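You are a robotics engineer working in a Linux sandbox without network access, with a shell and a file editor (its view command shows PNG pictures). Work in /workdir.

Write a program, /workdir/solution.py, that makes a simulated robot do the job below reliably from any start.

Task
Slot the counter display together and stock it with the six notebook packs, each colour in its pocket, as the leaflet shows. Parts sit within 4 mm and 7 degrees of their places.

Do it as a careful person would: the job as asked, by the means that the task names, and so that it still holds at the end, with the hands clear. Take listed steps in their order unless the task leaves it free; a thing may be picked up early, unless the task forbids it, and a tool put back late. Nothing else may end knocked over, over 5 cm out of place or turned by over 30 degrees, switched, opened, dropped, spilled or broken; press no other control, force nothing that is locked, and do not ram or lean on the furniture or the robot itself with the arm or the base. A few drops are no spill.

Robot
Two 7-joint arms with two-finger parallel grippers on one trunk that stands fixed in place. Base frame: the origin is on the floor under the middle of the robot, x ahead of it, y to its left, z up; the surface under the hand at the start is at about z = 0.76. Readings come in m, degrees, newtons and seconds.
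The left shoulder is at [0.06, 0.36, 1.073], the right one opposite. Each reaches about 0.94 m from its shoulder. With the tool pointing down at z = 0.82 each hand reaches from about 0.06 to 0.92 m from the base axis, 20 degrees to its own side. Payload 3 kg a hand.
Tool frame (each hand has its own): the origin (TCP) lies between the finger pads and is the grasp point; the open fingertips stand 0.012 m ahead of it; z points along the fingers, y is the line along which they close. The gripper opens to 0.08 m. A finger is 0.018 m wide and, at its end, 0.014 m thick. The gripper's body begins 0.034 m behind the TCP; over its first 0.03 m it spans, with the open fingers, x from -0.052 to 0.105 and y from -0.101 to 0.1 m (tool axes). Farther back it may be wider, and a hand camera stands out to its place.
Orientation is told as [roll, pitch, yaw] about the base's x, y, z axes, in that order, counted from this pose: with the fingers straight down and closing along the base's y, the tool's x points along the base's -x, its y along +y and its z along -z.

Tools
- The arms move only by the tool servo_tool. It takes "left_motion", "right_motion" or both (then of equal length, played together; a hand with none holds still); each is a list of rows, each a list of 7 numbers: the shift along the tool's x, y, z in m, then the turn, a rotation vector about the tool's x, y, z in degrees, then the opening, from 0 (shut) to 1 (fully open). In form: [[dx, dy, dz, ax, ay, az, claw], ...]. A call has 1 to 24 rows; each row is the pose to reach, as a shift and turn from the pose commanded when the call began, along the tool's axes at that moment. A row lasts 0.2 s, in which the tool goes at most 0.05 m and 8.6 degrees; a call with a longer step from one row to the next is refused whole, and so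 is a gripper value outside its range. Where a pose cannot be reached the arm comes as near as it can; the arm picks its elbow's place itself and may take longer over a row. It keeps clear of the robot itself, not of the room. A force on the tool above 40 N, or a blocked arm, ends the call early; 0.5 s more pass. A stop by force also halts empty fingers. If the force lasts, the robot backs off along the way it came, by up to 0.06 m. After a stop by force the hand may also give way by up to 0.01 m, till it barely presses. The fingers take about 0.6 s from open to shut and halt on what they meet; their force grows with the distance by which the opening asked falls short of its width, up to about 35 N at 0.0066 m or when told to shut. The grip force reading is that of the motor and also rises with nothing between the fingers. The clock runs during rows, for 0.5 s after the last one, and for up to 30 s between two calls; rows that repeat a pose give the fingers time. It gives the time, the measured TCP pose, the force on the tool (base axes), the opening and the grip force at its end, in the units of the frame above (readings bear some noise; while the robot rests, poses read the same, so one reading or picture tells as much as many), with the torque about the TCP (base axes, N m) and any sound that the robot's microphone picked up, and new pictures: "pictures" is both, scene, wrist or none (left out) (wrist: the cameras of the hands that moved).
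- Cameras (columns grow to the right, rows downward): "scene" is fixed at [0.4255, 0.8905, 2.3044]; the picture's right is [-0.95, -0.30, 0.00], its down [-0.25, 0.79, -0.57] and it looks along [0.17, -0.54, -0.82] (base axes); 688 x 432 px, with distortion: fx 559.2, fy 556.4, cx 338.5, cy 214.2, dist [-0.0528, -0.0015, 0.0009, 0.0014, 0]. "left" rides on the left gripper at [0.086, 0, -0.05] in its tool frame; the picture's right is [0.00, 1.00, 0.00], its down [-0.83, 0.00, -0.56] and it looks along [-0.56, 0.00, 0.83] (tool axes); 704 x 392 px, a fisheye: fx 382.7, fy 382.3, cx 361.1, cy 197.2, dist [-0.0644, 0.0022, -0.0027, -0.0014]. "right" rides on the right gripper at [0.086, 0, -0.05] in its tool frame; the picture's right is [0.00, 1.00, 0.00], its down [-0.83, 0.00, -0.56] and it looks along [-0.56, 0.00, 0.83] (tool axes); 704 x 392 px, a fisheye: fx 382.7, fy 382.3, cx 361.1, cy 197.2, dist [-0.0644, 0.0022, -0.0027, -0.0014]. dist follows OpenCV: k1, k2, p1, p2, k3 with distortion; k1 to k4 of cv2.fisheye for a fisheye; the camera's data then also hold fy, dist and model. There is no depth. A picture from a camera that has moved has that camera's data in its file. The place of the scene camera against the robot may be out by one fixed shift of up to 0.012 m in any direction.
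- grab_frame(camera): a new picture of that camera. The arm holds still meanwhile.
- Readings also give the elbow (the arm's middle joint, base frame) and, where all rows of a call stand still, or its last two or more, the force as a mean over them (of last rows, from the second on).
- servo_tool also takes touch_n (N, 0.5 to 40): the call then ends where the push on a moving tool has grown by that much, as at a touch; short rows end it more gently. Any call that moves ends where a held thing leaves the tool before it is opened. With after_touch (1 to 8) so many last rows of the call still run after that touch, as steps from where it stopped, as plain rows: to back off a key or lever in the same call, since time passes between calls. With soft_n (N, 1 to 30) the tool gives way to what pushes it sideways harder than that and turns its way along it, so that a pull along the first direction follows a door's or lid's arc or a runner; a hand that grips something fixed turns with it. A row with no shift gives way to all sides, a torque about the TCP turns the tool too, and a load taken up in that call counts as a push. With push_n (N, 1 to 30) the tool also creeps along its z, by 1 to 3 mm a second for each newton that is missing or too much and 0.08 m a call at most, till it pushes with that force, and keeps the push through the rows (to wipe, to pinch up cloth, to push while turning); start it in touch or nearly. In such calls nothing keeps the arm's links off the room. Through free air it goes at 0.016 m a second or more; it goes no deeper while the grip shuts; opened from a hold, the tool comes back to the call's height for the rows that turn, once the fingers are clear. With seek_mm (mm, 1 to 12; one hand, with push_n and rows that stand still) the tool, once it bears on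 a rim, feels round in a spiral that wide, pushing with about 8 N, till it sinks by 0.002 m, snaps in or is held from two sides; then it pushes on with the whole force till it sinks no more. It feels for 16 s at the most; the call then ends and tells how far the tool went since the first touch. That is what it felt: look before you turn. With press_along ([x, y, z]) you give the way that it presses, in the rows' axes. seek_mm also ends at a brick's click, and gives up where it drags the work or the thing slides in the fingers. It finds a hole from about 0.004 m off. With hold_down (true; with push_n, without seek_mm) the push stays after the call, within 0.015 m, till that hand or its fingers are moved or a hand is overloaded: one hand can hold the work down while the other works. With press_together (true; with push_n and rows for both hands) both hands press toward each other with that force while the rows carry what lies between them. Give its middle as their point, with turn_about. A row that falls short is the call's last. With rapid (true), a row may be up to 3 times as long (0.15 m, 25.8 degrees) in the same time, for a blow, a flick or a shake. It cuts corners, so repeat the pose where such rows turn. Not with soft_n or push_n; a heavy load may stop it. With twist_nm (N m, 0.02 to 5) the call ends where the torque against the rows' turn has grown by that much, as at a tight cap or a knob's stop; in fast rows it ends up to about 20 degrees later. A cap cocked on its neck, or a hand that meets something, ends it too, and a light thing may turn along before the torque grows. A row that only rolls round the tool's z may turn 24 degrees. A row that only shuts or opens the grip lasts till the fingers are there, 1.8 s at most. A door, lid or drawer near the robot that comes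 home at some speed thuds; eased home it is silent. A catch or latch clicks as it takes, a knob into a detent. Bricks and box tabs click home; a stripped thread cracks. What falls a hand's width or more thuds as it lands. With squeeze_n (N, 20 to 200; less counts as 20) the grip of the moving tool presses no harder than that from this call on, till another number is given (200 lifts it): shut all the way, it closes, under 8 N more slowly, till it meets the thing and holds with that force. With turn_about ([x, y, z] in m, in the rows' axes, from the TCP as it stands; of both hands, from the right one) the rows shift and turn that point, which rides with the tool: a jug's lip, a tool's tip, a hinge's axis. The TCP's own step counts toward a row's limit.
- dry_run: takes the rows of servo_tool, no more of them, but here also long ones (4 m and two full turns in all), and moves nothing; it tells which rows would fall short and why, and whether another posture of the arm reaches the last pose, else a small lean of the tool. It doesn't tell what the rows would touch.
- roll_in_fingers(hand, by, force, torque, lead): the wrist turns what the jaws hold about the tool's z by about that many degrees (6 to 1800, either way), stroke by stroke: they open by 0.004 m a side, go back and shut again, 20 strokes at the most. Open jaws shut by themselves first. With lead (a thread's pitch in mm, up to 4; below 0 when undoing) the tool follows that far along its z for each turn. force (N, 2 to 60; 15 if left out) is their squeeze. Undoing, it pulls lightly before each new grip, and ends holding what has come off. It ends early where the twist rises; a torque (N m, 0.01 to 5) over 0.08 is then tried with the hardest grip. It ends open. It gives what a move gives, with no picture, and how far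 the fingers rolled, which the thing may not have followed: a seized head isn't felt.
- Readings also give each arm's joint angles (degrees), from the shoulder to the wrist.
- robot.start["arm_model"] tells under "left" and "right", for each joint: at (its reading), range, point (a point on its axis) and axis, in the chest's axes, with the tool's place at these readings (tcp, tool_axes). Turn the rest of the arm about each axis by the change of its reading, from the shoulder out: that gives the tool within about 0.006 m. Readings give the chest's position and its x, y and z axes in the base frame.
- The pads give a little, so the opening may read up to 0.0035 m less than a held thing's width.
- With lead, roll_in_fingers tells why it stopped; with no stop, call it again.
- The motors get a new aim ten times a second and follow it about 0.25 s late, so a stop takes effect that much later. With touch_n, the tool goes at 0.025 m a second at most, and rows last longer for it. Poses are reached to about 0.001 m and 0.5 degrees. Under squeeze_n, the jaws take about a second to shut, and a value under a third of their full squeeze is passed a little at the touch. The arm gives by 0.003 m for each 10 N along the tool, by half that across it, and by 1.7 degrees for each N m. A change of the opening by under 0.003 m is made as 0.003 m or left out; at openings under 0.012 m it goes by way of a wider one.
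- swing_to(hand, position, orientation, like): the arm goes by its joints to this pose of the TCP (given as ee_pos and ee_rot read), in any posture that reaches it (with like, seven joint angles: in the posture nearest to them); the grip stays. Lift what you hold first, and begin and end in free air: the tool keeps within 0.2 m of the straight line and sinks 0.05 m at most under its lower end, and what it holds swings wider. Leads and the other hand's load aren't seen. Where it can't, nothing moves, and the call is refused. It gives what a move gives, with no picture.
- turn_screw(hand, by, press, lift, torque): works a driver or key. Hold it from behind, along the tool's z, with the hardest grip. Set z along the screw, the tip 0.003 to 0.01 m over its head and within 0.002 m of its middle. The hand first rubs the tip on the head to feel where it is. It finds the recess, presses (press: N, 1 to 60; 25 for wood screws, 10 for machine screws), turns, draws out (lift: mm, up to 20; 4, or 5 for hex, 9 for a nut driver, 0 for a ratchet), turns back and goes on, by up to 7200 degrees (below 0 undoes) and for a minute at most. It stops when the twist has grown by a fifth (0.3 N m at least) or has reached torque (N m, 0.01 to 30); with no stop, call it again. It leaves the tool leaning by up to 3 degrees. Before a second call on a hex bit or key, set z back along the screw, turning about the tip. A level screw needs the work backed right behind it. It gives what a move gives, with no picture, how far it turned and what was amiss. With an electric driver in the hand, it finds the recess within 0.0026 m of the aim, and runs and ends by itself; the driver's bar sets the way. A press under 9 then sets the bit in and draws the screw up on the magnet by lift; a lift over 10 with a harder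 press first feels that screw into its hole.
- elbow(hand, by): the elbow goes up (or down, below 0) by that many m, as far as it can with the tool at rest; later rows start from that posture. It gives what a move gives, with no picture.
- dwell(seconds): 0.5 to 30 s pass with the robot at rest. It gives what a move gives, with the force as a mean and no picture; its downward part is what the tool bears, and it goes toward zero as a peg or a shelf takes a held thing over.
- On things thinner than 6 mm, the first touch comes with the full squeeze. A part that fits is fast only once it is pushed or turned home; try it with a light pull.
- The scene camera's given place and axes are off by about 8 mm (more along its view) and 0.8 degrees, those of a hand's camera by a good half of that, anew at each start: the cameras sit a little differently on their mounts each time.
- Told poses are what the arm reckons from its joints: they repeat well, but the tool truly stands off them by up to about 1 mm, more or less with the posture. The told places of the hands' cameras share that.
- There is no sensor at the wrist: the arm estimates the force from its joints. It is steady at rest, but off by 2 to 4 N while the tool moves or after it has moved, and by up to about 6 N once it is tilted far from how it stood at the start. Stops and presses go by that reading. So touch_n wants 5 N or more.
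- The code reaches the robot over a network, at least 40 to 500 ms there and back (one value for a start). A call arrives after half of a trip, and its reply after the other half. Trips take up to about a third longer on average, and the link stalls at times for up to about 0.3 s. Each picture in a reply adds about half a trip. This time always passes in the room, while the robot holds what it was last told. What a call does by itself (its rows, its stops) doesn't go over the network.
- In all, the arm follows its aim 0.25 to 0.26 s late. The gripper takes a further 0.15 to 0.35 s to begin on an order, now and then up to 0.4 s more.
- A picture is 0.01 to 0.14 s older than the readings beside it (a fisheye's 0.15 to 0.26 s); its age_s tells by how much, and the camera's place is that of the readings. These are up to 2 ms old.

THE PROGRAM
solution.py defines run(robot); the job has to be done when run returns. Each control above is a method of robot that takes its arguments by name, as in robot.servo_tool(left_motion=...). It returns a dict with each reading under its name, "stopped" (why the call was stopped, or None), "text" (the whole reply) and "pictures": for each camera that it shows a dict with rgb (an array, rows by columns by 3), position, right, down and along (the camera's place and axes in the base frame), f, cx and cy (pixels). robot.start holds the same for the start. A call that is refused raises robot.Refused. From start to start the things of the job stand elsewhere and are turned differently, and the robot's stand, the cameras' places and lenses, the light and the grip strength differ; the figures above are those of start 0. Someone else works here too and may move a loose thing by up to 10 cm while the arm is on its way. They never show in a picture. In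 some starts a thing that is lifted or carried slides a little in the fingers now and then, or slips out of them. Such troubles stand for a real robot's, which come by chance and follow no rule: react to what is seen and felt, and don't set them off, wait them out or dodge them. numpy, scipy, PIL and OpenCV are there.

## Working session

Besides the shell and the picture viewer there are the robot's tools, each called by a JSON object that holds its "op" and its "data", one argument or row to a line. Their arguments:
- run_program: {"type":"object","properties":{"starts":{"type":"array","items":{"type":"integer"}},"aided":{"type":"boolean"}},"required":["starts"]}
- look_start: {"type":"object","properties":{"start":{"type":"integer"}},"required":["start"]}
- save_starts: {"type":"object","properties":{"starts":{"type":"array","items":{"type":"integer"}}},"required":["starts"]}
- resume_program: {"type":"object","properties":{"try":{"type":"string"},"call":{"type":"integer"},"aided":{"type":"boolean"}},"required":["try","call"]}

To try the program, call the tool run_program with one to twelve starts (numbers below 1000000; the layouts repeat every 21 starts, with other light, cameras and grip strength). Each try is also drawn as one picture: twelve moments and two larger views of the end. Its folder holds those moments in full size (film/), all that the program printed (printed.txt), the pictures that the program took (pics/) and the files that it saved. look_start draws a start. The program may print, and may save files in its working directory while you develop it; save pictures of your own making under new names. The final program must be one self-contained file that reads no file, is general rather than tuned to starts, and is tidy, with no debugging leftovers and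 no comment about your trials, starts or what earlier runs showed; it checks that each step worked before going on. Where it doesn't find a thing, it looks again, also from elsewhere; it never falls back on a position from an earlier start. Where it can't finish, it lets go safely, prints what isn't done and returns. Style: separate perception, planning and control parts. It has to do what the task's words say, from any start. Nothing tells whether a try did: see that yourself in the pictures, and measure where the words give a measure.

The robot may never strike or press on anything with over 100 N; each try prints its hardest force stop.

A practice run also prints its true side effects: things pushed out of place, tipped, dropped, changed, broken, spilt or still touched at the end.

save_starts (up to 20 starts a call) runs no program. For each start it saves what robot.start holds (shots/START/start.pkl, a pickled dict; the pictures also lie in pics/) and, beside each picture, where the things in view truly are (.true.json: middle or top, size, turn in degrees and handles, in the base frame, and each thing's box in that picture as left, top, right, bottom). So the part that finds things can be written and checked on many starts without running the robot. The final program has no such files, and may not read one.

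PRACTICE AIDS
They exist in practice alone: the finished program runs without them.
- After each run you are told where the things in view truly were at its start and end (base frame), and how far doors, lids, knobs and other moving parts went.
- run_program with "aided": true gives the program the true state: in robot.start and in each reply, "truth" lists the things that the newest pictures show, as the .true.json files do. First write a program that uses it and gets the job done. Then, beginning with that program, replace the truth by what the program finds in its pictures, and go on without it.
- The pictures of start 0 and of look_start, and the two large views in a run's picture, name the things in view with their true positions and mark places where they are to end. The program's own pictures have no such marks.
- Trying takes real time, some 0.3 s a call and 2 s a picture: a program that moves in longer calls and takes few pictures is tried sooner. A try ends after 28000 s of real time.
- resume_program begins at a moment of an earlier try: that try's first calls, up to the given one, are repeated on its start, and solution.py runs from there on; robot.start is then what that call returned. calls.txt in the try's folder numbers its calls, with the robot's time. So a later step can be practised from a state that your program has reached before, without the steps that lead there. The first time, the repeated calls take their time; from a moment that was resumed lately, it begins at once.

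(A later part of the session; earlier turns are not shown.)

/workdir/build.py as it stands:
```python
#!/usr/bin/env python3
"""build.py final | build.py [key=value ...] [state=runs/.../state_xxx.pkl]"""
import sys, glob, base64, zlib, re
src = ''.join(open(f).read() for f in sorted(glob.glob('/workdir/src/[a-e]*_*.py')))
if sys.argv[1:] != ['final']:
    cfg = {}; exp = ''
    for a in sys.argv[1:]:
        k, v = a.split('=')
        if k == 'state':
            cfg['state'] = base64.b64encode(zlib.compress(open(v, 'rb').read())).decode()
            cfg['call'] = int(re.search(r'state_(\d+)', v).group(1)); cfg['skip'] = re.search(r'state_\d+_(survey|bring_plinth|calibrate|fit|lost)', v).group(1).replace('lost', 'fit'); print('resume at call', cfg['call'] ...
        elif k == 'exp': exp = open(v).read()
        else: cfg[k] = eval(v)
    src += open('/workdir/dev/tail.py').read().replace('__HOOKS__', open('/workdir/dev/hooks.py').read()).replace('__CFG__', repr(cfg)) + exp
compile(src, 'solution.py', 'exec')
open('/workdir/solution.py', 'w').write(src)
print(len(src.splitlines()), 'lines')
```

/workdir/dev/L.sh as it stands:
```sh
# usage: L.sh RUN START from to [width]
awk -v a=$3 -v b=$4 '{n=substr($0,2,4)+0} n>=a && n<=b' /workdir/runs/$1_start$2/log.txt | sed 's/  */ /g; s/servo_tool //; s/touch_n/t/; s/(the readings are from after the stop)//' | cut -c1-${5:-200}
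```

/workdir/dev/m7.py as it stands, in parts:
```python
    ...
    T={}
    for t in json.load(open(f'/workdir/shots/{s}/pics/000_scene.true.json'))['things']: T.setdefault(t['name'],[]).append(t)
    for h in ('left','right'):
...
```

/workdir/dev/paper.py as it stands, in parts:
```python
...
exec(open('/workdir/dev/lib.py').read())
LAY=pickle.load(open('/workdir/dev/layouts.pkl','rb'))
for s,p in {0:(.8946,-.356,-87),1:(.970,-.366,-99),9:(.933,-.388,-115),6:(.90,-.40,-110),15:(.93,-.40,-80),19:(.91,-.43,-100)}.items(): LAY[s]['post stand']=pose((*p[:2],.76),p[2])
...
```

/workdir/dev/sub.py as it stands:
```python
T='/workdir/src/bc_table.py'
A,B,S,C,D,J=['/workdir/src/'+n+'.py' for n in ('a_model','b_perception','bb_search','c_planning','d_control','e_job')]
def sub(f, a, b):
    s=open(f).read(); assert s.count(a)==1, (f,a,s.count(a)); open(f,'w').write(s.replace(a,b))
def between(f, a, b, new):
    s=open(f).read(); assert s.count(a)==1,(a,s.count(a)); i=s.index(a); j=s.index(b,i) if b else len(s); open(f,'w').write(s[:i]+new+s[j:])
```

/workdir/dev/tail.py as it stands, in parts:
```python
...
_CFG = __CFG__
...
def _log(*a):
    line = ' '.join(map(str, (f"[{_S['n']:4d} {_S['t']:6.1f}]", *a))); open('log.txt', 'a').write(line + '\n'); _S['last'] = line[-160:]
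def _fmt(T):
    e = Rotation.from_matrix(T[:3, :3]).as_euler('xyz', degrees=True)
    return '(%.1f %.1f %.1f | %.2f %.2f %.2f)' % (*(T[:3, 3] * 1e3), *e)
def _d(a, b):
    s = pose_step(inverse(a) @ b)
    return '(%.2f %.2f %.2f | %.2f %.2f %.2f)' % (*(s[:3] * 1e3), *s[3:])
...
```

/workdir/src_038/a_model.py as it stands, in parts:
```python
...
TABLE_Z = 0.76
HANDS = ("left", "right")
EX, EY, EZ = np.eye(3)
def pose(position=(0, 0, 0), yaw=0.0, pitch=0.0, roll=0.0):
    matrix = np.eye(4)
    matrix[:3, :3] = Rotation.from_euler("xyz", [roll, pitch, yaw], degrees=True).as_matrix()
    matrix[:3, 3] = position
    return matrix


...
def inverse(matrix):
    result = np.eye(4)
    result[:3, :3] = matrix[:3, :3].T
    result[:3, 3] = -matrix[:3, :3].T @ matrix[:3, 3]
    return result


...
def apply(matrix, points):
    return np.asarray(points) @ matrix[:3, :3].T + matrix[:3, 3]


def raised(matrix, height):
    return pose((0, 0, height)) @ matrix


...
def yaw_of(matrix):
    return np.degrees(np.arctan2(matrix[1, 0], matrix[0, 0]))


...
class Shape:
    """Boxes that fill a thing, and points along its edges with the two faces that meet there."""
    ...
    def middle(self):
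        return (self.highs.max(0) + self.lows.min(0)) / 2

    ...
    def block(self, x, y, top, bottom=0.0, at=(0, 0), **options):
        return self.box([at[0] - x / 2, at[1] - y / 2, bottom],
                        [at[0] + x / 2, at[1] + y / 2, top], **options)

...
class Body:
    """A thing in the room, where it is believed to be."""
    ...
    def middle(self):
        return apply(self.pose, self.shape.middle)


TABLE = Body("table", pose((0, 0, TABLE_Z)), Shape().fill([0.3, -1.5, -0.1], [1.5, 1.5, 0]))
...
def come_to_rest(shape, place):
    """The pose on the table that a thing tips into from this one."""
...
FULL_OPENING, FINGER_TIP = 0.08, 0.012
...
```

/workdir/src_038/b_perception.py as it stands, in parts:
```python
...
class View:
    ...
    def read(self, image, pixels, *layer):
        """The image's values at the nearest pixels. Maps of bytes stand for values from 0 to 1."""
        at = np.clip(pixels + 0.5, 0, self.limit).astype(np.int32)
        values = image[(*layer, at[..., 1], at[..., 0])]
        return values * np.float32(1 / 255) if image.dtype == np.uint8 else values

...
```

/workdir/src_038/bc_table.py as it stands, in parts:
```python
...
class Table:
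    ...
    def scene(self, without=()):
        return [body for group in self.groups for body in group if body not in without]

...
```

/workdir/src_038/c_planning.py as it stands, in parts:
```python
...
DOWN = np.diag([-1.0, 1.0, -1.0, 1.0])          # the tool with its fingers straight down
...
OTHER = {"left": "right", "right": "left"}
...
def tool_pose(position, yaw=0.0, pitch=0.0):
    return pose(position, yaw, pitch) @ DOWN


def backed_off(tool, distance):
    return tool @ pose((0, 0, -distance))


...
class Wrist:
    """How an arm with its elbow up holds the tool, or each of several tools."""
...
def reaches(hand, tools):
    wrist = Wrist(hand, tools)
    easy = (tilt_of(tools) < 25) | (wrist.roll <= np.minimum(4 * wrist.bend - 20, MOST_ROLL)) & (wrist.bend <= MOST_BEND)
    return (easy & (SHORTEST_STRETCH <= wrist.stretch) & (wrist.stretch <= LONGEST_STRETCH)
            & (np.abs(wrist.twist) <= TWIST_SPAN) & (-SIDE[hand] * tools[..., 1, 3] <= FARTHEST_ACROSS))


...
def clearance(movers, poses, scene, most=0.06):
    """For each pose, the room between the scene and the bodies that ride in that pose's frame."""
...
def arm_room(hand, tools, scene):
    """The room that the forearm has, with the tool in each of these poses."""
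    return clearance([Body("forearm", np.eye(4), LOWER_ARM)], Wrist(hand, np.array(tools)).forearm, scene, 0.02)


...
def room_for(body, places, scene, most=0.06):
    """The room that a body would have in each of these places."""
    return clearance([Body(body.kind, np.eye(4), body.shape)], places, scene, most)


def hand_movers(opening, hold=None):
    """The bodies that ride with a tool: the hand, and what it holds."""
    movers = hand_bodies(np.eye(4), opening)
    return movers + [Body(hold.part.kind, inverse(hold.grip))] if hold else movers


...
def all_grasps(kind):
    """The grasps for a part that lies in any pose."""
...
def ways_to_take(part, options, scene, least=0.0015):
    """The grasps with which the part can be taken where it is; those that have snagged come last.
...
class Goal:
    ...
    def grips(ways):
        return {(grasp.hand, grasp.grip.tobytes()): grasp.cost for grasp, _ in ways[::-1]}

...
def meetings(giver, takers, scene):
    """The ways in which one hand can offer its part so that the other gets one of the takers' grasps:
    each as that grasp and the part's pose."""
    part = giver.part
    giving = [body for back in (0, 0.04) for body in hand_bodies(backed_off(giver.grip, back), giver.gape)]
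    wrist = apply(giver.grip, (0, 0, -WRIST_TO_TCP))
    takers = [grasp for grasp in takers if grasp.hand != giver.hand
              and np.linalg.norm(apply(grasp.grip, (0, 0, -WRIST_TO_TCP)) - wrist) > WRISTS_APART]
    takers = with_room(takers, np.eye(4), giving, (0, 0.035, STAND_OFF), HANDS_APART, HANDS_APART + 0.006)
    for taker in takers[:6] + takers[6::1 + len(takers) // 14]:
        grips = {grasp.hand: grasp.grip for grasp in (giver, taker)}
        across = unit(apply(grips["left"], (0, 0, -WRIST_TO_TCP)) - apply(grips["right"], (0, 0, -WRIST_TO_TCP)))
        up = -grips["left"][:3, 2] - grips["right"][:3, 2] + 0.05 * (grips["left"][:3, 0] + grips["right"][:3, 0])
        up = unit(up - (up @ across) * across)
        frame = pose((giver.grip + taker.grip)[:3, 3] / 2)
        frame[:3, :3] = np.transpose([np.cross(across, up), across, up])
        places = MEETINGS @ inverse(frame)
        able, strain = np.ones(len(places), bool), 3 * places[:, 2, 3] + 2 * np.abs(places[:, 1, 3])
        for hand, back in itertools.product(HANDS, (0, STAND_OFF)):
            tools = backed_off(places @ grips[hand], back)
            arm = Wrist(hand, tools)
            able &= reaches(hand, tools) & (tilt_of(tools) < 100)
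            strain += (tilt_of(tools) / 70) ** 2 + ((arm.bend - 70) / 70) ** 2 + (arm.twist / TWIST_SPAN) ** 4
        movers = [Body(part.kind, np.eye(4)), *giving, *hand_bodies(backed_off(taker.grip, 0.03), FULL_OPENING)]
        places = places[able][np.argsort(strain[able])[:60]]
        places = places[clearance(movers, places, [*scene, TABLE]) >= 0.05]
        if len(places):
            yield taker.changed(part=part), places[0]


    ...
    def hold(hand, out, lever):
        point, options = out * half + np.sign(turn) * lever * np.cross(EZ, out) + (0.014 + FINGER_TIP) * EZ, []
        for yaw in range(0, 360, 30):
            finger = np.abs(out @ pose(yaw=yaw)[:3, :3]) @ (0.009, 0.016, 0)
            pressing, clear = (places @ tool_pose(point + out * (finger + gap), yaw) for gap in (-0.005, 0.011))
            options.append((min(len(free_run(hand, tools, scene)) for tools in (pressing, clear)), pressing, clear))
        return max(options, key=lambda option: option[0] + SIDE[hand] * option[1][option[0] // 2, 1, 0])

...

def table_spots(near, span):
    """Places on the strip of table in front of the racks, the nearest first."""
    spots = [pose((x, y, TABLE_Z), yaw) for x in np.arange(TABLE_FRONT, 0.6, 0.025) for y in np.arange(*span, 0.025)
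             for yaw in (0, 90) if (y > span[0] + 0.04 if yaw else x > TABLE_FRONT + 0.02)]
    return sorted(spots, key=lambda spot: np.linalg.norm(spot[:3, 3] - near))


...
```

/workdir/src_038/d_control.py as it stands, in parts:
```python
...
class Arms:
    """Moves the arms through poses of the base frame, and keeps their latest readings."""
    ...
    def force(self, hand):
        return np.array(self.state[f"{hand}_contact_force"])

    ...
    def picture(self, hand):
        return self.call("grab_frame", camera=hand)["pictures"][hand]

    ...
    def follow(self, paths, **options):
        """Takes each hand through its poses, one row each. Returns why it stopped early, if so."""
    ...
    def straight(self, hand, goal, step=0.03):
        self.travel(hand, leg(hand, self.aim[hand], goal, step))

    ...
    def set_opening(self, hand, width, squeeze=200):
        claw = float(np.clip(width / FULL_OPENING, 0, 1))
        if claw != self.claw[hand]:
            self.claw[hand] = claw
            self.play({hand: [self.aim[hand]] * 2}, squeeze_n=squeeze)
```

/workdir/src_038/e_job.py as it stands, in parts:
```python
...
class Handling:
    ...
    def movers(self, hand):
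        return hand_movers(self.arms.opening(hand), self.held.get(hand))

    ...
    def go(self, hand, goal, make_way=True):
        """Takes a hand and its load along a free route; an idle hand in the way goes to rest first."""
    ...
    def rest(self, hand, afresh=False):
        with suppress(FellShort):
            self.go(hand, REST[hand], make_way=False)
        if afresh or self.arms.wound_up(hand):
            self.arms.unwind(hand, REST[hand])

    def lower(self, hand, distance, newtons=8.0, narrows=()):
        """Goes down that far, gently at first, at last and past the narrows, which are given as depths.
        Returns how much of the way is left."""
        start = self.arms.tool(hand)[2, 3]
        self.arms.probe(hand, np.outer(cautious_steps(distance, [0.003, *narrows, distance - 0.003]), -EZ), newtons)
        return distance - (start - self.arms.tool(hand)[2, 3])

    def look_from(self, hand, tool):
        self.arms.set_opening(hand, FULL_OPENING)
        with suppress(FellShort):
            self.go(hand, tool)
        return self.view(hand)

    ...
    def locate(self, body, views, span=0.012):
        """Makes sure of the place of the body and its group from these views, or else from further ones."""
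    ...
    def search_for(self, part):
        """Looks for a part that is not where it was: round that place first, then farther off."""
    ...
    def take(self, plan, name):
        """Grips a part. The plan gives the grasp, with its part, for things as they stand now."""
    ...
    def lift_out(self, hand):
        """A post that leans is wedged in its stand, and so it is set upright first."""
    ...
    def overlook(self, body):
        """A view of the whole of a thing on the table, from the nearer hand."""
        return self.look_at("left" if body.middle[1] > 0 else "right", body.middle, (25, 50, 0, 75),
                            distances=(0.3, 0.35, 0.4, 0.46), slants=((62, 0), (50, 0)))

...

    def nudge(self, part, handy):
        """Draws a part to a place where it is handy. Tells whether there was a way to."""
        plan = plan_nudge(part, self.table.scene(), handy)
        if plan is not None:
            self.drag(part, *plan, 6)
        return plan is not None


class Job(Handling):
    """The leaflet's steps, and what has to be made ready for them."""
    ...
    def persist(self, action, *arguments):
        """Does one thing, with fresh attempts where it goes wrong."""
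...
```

View /workdir/v/a.png

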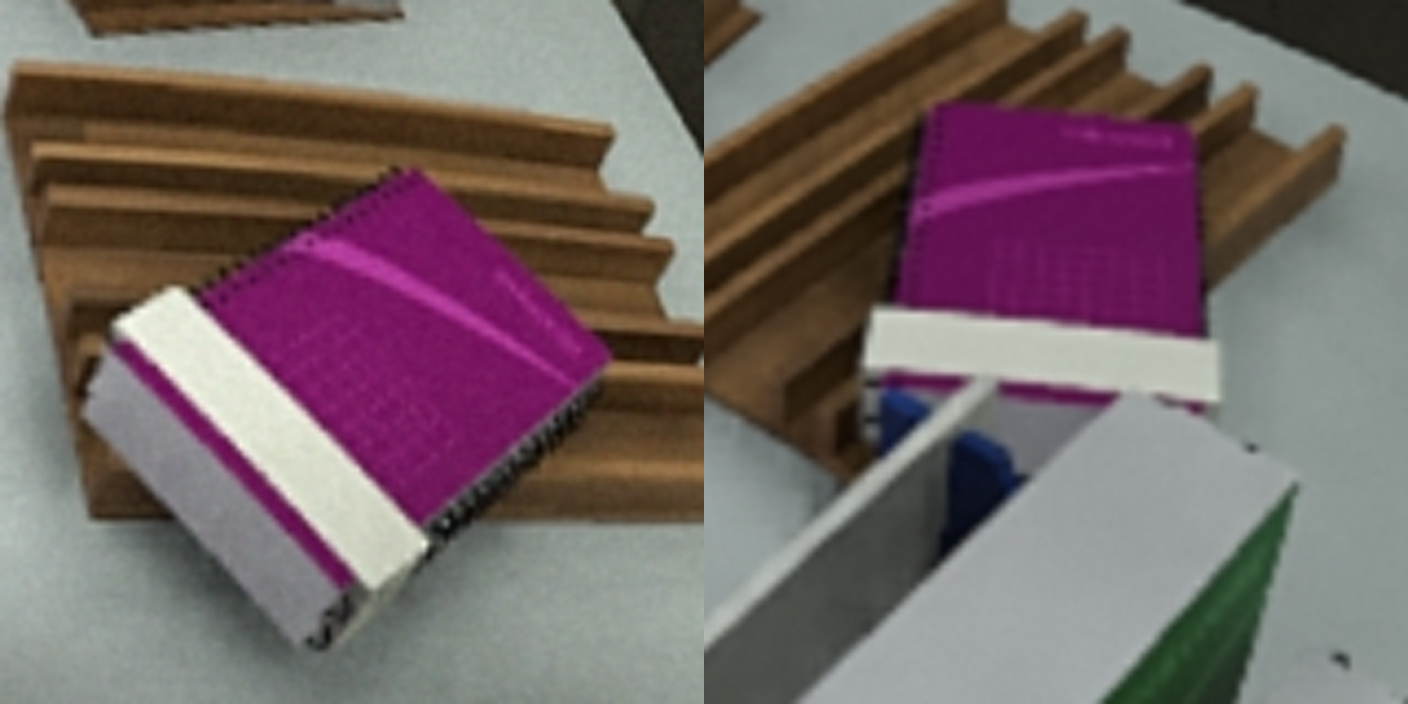

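```bash
cd /workdir; cat dev/x_turn.py; python - <<'E'
exec(open('dev/sub.py').read())
sub(C,'''+ 0.05 * (grips["left"][:3, 0] + grips["right"][:3, 0])''','''+ 0.05 * grips["left"][:3, 0] + 0.04 * grips["right"][:3, 0]''')
sub(C,'''def table_spots(near, span):''','''ROLL_LEAN, ROLL_PRESS = 20.0, 0.008             # of the finger that rolls a pack up, and how far it aims into the pack


def plan_roll(part, scene):
    """A pack that lies flat is too wide for the fingers. One fingertip presses on a long edge of it, near
    a corner, and rolls it up onto that side. Returns the hand, its poses and the pack's last pose."""
    width, thickness, length = part.shape.size
    others, plans = [body for body in scene if body is not part] + [TABLE], []
    if part.kind != "pack" or abs(part.pose[2, 1]) < np.cos(np.radians(6)):
        return None
    up, angles = part.pose[:3, 1] * np.sign(part.pose[2, 1]), np.linspace(0, 84, 22)
    for out, end, yaw in itertools.product((part.pose[:3, 0], -part.pose[:3, 0]), (-1, 1), (0, 180)):
        edge = pose(part.middle + (out * width - up * thickness) / 2)
        edge[:3, :3] = np.transpose([out, np.cross(up, out), up])
        places = np.array([edge @ pose(pitch=angle) @ inverse(edge) @ part.pose for angle in (*angles, 90)])
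        over = pose((0, end * (length / 2 + FULL_OPENING / 2 - 0.002 - 0.011 * (not yaw)), 0))
        finger = pose(pitch=ROLL_LEAN) @ tool_pose((0.009, 0, FINGER_TIP), yaw)

        def tool(angle, press):
            corner = pose(pitch=angle)[:3, 2] * (thickness - press)
            return edge @ over @ pose(corner - 0.008 * pose(pitch=max(angle, ROLL_LEAN))[:3, 0]) @ finger

        touching = np.array([tool(angle, 0) for angle in angles])
        free = [raised(touching[0], 0.05), pose(0.02 * out) @ touching[-1], pose(0.02 * out + 0.06 * EZ) @ touching[-1]]
        tools = np.concatenate([touching, free])
        room = min(clearance(hand_movers(FULL_OPENING), tools, others, 0.02).min(), room_for(part, places[1:], others).min() + 0.006)
        path = [tool(angle, ROLL_PRESS * np.interp(angle, (10, 45, 75), (1, 0.4, 0.2))) for angle in angles]
        plans += [(room - 0.02 * Wrist(hand, touching[0]).stretch, hand, [touching[0], *path, free[1]], places[-1]) for hand in HANDS
                  if room >= 0.001 and reaches(hand, tools).all() and arm_room(hand, tools, others).min() >= 0.005]
    return max(plans, key=lambda plan: plan[0])[1:] if plans else None


def table_spots(near, span):''')
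sub(J,'''    def nudge(self, part, handy):''','''    def roll_up(self, part, hand, path, place):
        """Rolls a pack that lies flat onto its side."""
        arms = self.arms
        self.rest(OTHER[hand])
        self.look_from(hand, raised(path[0], 0.05))
        arms.straight(hand, raised(path[0], 0.008))
        if self.lower(hand, 0.016, 6) > 0.001:
            arms.follow({hand: [raised(tool, (arms.tool(hand) - path[0])[2, 3]) for tool in path[1:2] * 2 + path[1:]]})
        arms.straight(hand, raised(arms.aim[hand], 0.06), 0.015)
        part.homes += [part.pose, place]
        part.pose = place
        self.locate(part, [self.overlook(part)])

    def nudge(self, part, handy):''')
E
cat > dev/x_roll.py <<'E'

def _work(s):
    s.persist(s.survey)
    t, arms = s.table, s.arms
    part = min(t.racks[1][1:], key=lambda p: p.middle[0])
    rng = np.random.default_rng(_CFG.get('seed', 0))
    for k, (ROLL, PRESS) in enumerate(_CFG.get('trials', [(20, .008)] * 2)):
        globals().update(ROLL_LEAN=ROLL, ROLL_PRESS=PRESS)
        hand = s.take(lambda: next(iter(ways_to_take(part, all_grasps('pack'), t.scene())), None), 'pack')
        s.lift_out(hand); hold = s.held[hand]
        level = come_to_rest(part.shape, part.pose); best = None
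        for _ in range(1500):
            p = pose((rng.uniform(.42, .66), rng.uniform(-.6, .0), TABLE_Z), rng.uniform(0, 360)) @ pose((0, 0, 0.025), 0, 0, 0)
            c = pose(level[:3, 3] * (1, 1, 0) + TABLE_Z * EZ)
            p = p @ pose(roll=rng.choice([-35, 35])) @ inverse(pose(c[:3, 3], yaw_of(level) if abs(level[2, 2]) > .5 else yaw_of(level @ pose(pitch=90)))) @ level
            flat = Body('pack', come_to_rest(part.shape, pose(apply(p, part.shape.middle)) @ pose(p[:3, 2] * 0) @ pose(roll=90) @ pose(-part.shape.middle)))
            room = room_for(flat, flat.pose, t.scene(), 0.2)[0]
            if flat.middle[0] > 0.47 and reaches(hand, p @ hold.grip) and clearance(s.movers(hand), p @ hold.grip, [TABLE, *t.scene()])[0] > 0.005 and (best is None or room > best[0]): best = room, p
        s.go(hand, best[1] @ hold.grip)
        part.pose = best[1]; del s.held[hand]; arms.gripping.discard(hand)
        arms.set_opening(hand, FULL_OPENING)
        arms.straight(hand, raised(backed_off(arms.aim[hand], 0.06), 0.05))
        s.search_for(part)
        plan = plan_roll(part, t.scene())
        _log('ROLL', ROLL, PRESS, _fmt(part.pose), plan and (plan[0], _fmt(plan[1][0] @ DOWN)))
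        if plan:
            f = Arms.follow
            def slow(a, paths, **o):
                (h, path), = paths.items()
                if len(path) < 24 or o: return f(a, paths, **o)
                for i in range(0, len(path), 4):
                    r = f(a, {h: path[i:i + 4]}); _log('   row', i, r, a.force(h), _d(a.aim[h], a.tool(h))); a.picture(h)
                    if r: return r
            if _CFG.get('slow'): Arms.follow = slow
            s.roll_up(part, *plan)
            Arms.follow = f
            _log('ROLLED', _fmt(part.pose), 'up', part.pose[2, :3])
Job.work = _work
E
python build.py exp=dev/x_roll.py slow=1 "trials=[(20,.008)]"
```

```text
def _work(self):
    a, t = self.arms, self.table
    a.aim = {h: a.tool(h) for h in HANDS}; a.claw = {h: 0.0 for h in HANDS}
    pl = t.display[0]; pl.pose = pose((0.4592, -0.045, 0.76), -127.92)
    paths, place = plan_turn(pl, pose((0.475, -0.05, 0.76), -90), t.racked)
    _log([_fmt(paths[h][0] @ DOWN) for h in HANDS], [_fmt(a.tool(h) @ DOWN) for h in HANDS])
    for i in range(len(paths['left'])):
        r = a.follow({h: [paths[h][i]] for h in HANDS})
        _log(i, r and r[:90], *[f"{a.force(h)} {(a.tool(h) - paths[h][i])[:3, 3] * 1e3}" for h in HANDS])
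    raise _Done()
Job.work = _work
3162 lines
```

{"op": "run_program", "data": {
  "starts": [1]
}}

```text
start 1: the program ran to its end; ended at 225 s after 83 calls; force stops 0; side effects: show red on the floor; picture: runs/039_start1/film.png
truly, at the start (base frame, m): display plinth middle [0.77, -0.082, 0.773], turned -88.0 degrees; stepped side panel middle [0.786, 0.25, 0.842], turned -98.0 degrees; stepped side panel middle [0.826, 0.244, 0.842], turned -98.0 degrees; stepped side panel middle [0.865, 0.239, 0.842], turned -98.0 degrees; price board middle [0.626, 0.263, 0.788], turned -98.0 degrees; low cross board middle [0.706, 0.252, 0.803], turned -98.0 degrees; high cross board middle [0.745, 0.246, 0.818], turned -98.0 degrees; tall cross board middle [0.904, 0.225, 0.833], turned -98.0 degrees; low riser middle [0.594, -0.13, 0.775], turned -117.0 degrees; low riser middle [0.563, 0.074, 0.775], turned -83.0 degrees; tall riser middle [0.479, -0.336, 0.79], turned -79.0 degrees; tall riser middle [0.566, -0.509, 0.79], turned 5.0 degrees; blue notebook pack middle [0.745, -0.436, 0.839], turned -84.0 degrees; orange notebook pack middle [0.791, -0.3, 0.839], turned -84.0 degrees; red notebook pack middle [0.671, -0.313, 0.839], turned -84.0 degrees; green notebook pack middle [0.805, -0.429, 0.839], turned -84.0 degrees
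truly, at the end (base frame, m): display plinth middle [0.77, -0.082, 0.773], turned -88.0 degrees; stepped side panel middle [0.786, 0.25, 0.842], turned -98.0 degrees; stepped side panel middle [0.826, 0.244, 0.842], turned -98.0 degrees; stepped side panel middle [0.865, 0.239, 0.842], turned -98.0 degrees; price board middle [0.626, 0.263, 0.788], turned -98.0 degrees; low cross board middle [0.706, 0.252, 0.803], turned -98.0 degrees; high cross board middle [0.745, 0.246, 0.818], turned -98.0 degrees; tall cross board middle [0.904, 0.225, 0.833], turned -98.0 degrees; low riser middle [0.594, -0.13, 0.775], turned -117.0 degrees; low riser middle [0.563, 0.074, 0.775], turned -83.0 degrees; tall riser middle [0.479, -0.336, 0.79], turned -79.0 degrees; tall riser middle [0.566, -0.509, 0.79], turned 5.0 degrees; blue notebook pack middle [0.745, -0.436, 0.839], turned -84.0 degrees; orange notebook pack middle [0.791, -0.3, 0.839], turned -84.0 degrees; red notebook pack middle [0.52, -0.875, 0.052], turned 151.0 degrees; green notebook pack middle [0.805, -0.429, 0.839], turned -84.0 degrees
Giving up: the red pack is lost. Not in place: panel, panel, panel, price board, low board, high board, tall board, low riser, low riser, tall riser, tall riser, blue pack, orange pack, red pack, green pack, pink pack, purple pack, post, post, header.
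[  77  208.4]   Trouble: the red pack is lost
```

```bash
cd /workdir; sed -i 's/rng.uniform(.42, .66), rng.uniform(-.6, .0)/rng.uniform(.42, .66), rng.uniform(-.35, .2)/; s/rng.choice(\[-35, 35\])/rng.choice([-45, 45])/' dev/x_roll.py; python - <<'E'
exec(open('dev/sub.py').read())
sub('/workdir/dev/x_roll.py',"""            flat = Body('pack', come_to_rest(part.shape, pose(apply(p, part.shape.middle)) @ pose(p[:3, 2] * 0) @ pose(roll=90) @ pose(-part.shape.middle)))
            room = room_for(flat, flat.pose, t.scene(), 0.2)[0]
""","""            p = raised(p, TABLE_Z + 0.003 - apply(p, part.shape.corners)[:, 2].min())
            flat = Body('pack', pose(apply(p, part.shape.middle) * (1, 1, 0) + TABLE_Z * EZ), Shape().block(.16, .16, .1))
            room = clearance([Body('x', np.eye(4), flat.shape)], flat.pose, t.scene(), 0.2)[0]
""")
import pickle
L=pickle.load(open('dev/layouts.pkl','rb'))
print(type(L), len(L))
import json,glob
for s in range(21):
    f=glob.glob(f'shots/{s}/pics/000_scene.true.json')
    if not f: continue
    d=json.load(open(f[0])); d=d if isinstance(d,list) else d['things']
    print(s,[(t['name'][:5],t['centre'][:2]) for t in d if 'riser' in t['name'] or 'plinth' in t['name']])
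E
```

```text
<class 'dict'> 20
0 [('displ', [0.747, -0.062]), ('low r', [0.542, 0.264]), ('low r', [0.481, 0.075]), ('tall ', [0.506, -0.312]), ('tall ', [0.435, -0.107])]
1 [('displ', [0.77, -0.082]), ('low r', [0.594, -0.13]), ('low r', [0.563, 0.074]), ('tall ', [0.479, -0.336]), ('tall ', [0.566, -0.509])]
2 [('displ', [0.783, -0.077]), ('low r', [0.442, 0.211]), ('low r', [0.532, -0.013]), ('tall ', [0.528, -0.176]), ('tall ', [0.502, -0.308])]
3 [('displ', [0.769, -0.138]), ('low r', [0.437, 0.201]), ('low r', [0.55, -0.067]), ('tall ', [0.515, -0.195]), ('tall ', [0.562, -0.315])]
4 [('displ', [0.751, 0.049]), ('low r', [0.431, 0.226]), ('low r', [0.549, 0.045]), ('tall ', [0.393, -0.148]), ('tall ', [0.559, -0.139])]
5 [('displ', [0.76, -0.041]), ('low r', [0.423, 0.194]), ('low r', [0.593, -0.221]), ('tall ', [0.516, 0.028]), ('tall ', [0.47, -0.376])]
6 [('displ', [0.771, -0.084]), ('low r', [0.439, 0.104]), ('low r', [0.521, -0.026]), ('tall ', [0.532, -0.282]), ('tall ', [0.488, -0.464])]
7 [('displ', [0.759, -0.048]), ('low r', [0.488, -0.242]), ('low r', [0.604, -0.276]), ('tall ', [0.55, -0.091]), ('tall ', [0.54, -0.483])]
8 [('displ', [0.764, -0.004]), ('low r', [0.577, 0.017]), ('low r', [0.521, -0.191]), ('tall ', [0.56, -0.37]), ('tall ', [0.57, -0.474])]
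9 [('displ', [0.766, -0.052]), ('low r', [0.478, 0.258]), ('low r', [0.423, -0.15]), ('tall ', [0.533, -0.113]), ('tall ', [0.489, -0.392])]
10 [('displ', [0.78, 0.068]), ('low r', [0.559, 0.335]), ('low r', [0.517, 0.166]), ('tall ', [0.49, -0.08]), ('tall ', [0.514, -0.234])]
11 [('displ', [0.808, -0.111]), ('low r', [0.654, -0.058]), ('low r', [0.542, 0.038]), ('tall ', [0.587, -0.308]), ('tall ', [0.624, -0.162])]
12 [('displ', [0.788, 0.036]), ('low r', [0.547, 0.188]), ('low r', [0.557, 0.049]), ('tall ', [0.577, -0.283]), ('tall ', [0.548, -0.084])]
13 [('displ', [0.747, 0.031]), ('low r', [0.566, 0.045]), ('low r', [0.511, 0.157]), ('tall ', [0.54, -0.163]), ('tall ', [0.474, 0.071])]
14 [('displ', [0.796, 0.044]), ('low r', [0.503, -0.081]), ('low r', [0.598, -0.03]), ('tall ', [0.598, 0.085]), ('tall ', [0.56, -0.309])]
15 [('displ', [0.74, -0.065]), ('low r', [0.574, 0.011]), ('low r', [0.495, -0.219]), ('tall ', [0.583, -0.135]), ('tall ', [0.48, -0.377])]
16 [('displ', [0.771, -0.14]), ('low r', [0.597, 0.047]), ('low r', [0.616, -0.122]), ('tall ', [0.485, -0.362]), ('tall ', [0.502, -0.24])]
17 [('displ', [0.749, 0.058]), ('low r', [0.541, 0.287]), ('low r', [0.476, -0.099]), ('tall ', [0.451, -0.225]), ('tall ', [0.553, -0.328])]
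18 [('displ', [0.807, 0.066]), ('low r', [0.567, 0.136]), ('low r', [0.576, 0.0]), ('tall ', [0.588, -0.258]), ('tall ', [0.449, -0.358])]
19 [('displ', [0.777, -0.108]), ('low r', [0.517, 0.047]), ('low r', [0.533, -0.071]), ('tall ', [0.556, -0.382]), ('tall ', [0.537, -0.215])]
```

```bash
cd /workdir; sed -i 's/rng.uniform(-.35, .2)/rng.uniform(-.38, .2)/' dev/x_roll.py; python build.py exp=dev/x_roll.py slow=1 "trials=[(20,.008)]"
```

```text
3163 lines
```

{"op": "run_program", "data": {
  "starts": [13]
}}

```text
start 13: the program ran to its end; ended at 71 s after 22 calls; force stops 0; side effects: show red is still touched; picture: runs/040_start13/film.png
truly, at the start (base frame, m): display plinth middle [0.747, 0.031, 0.773], turned -91.0 degrees; stepped side panel middle [0.753, 0.398, 0.842], turned -87.0 degrees; stepped side panel middle [0.793, 0.4, 0.842], turned -87.0 degrees; stepped side panel middle [0.832, 0.402, 0.842], turned -87.0 degrees; price board middle [0.593, 0.38, 0.788], turned -87.0 degrees; low cross board middle [0.673, 0.385, 0.803], turned -87.0 degrees; high cross board middle [0.713, 0.387, 0.818], turned -87.0 degrees; tall cross board middle [0.873, 0.395, 0.833], turned -87.0 degrees; low riser middle [0.566, 0.045, 0.775], turned 84.0 degrees; low riser middle [0.511, 0.157, 0.775], turned 20.0 degrees; tall riser middle [0.54, -0.163, 0.79], turned -40.0 degrees; tall riser middle [0.474, 0.071, 0.79], turned 14.0 degrees; blue notebook pack middle [0.724, -0.351, 0.839], turned -81.0 degrees; orange notebook pack middle [0.764, -0.214, 0.839], turned -81.0 degrees; red notebook pack middle [0.645, -0.232, 0.839], turned -81.0 degrees; green notebook pack middle [0.783, -0.342, 0.839], turned -81.0 degrees
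truly, at the end (base frame, m): display plinth middle [0.747, 0.031, 0.773], turned -91.0 degrees; stepped side panel middle [0.753, 0.398, 0.842], turned -87.0 degrees; stepped side panel middle [0.793, 0.4, 0.842], turned -87.0 degrees; stepped side panel middle [0.832, 0.402, 0.842], turned -87.0 degrees; price board middle [0.593, 0.38, 0.788], turned -87.0 degrees; low cross board middle [0.673, 0.385, 0.803], turned -87.0 degrees; high cross board middle [0.713, 0.387, 0.818], turned -87.0 degrees; tall cross board middle [0.873, 0.395, 0.833], turned -87.0 degrees; low riser middle [0.566, 0.045, 0.775], turned 84.0 degrees; low riser middle [0.511, 0.157, 0.775], turned 20.0 degrees; tall riser middle [0.54, -0.163, 0.79], turned -40.0 degrees; tall riser middle [0.474, 0.071, 0.79], turned 14.0 degrees; blue notebook pack middle [0.724, -0.351, 0.839], turned -81.0 degrees; orange notebook pack middle [0.764, -0.214, 0.839], turned -81.0 degrees; red notebook pack middle [0.645, -0.231, 0.875], turned -82.0 degrees; green notebook pack middle [0.783, -0.342, 0.839], turned -81.0 degrees
ution.py", line 3119, in run
  File "solution.py", line 2964, in run
  File "solution.py", line 3144, in _work
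TypeError: 'NoneType' object is not subscriptable
```

```bash
cd /workdir; bash dev/L.sh 040 13 20 200 200
```

```text
[ 21 69.0] close_on red pack right (0.0 0.0 123.0 | 0.00 0.00 0.00) tool (645.1 -230.1 889.0 | -0.03 -0.00 -81.46) True w 0.0296
[ 21 69.0] lift red pack right
[ 22 71.2] EXC Traceback (most recent call last):
[ 22 71.2] end; cpu 41
```

```bash
cd /workdir && ls && wc -l src/*.py && ls dev runs | head -200
```

```text
build.py
dev
pics
runs
shots
solution.py
src
src_026
src_027
src_028
src_029a
src_030
src_031
src_038
start0
v
   440 src/a_model.py
   447 src/b_perception.py
   251 src/bb_search.py
   206 src/bc_table.py
   719 src/c_planning.py
   132 src/d_control.py
   773 src/e_job.py
  2968 total
dev:
L.sh
base.py
c1.py
c2.py
c3.py
c4.py
cover.py
dbg2.py
dbg3.py
dbg4.py
dbg5.py
dbg_carry.py
ev.sh
fk.py
h1.py
h2.py
h3.py
he0_left.npy
he0_right.npy
hooks.py
last.sh
lay.py
layouts.pkl
lib.py
m1.py
m2.py
m3.py
m4.py
m5.py
m6.py
m7.py
meas.py
mini.py
paper.py
pfit.py
pic.py
pp.sh
s2.py
show.py
slips.py
sub.py
survey_old.py
t1.py
t10.py
t11.py
t12.py
t13.py
t14.py
t2.py
t20.py
t3.py
t4.py
t5.py
t6.py
t7.py
t8.py
t9.py
tail.py
why.py
x_board.py
x_down.py
x_drop.py
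x_grip.py
x_press.py
x_roll.py
x_turn.py

runs:
002_start0
003_start0
004_start0
005_start0
005_start1
005_start12
005_start17
005_start4
005_start9
006_start0
007_start0
008_start0
009_start0
010_start0
011_start0
012_start0
013_start0
014_start0
015_start0
016_start0
017_start0
018_start0
019_start0
020_start0
021_start0
022_start0
023_start0
024_start0
025_start0
025_start1
025_start3
025_start4
025_start8
025_start9
026_start0
026_start10
026_start11
026_start13
026_start14
026_start2
026_start3
026_start4
026_start5
026_start6
026_start7
026_start9
027_start15
027_start16
027_start18
027_start19
027_start20
027_start22
027_start28
027_start33
028_start21
028_start23
028_start24
028_start25
028_start26
028_start27
028_start29
028_start30
029_start26
030_start26
031_start32
031_start35
031_start38
031_start42
031_start44
031_start47
031_start48
032_start32
033_start47
034_start47
035_start32
035_start35
035_start38
035_start42
035_start44
035_start47
035_start48
036_start42
037_start38
038_start32
038_start35
038_start42
038_start44
038_start47
038_start48
039_start1
040_start13
```

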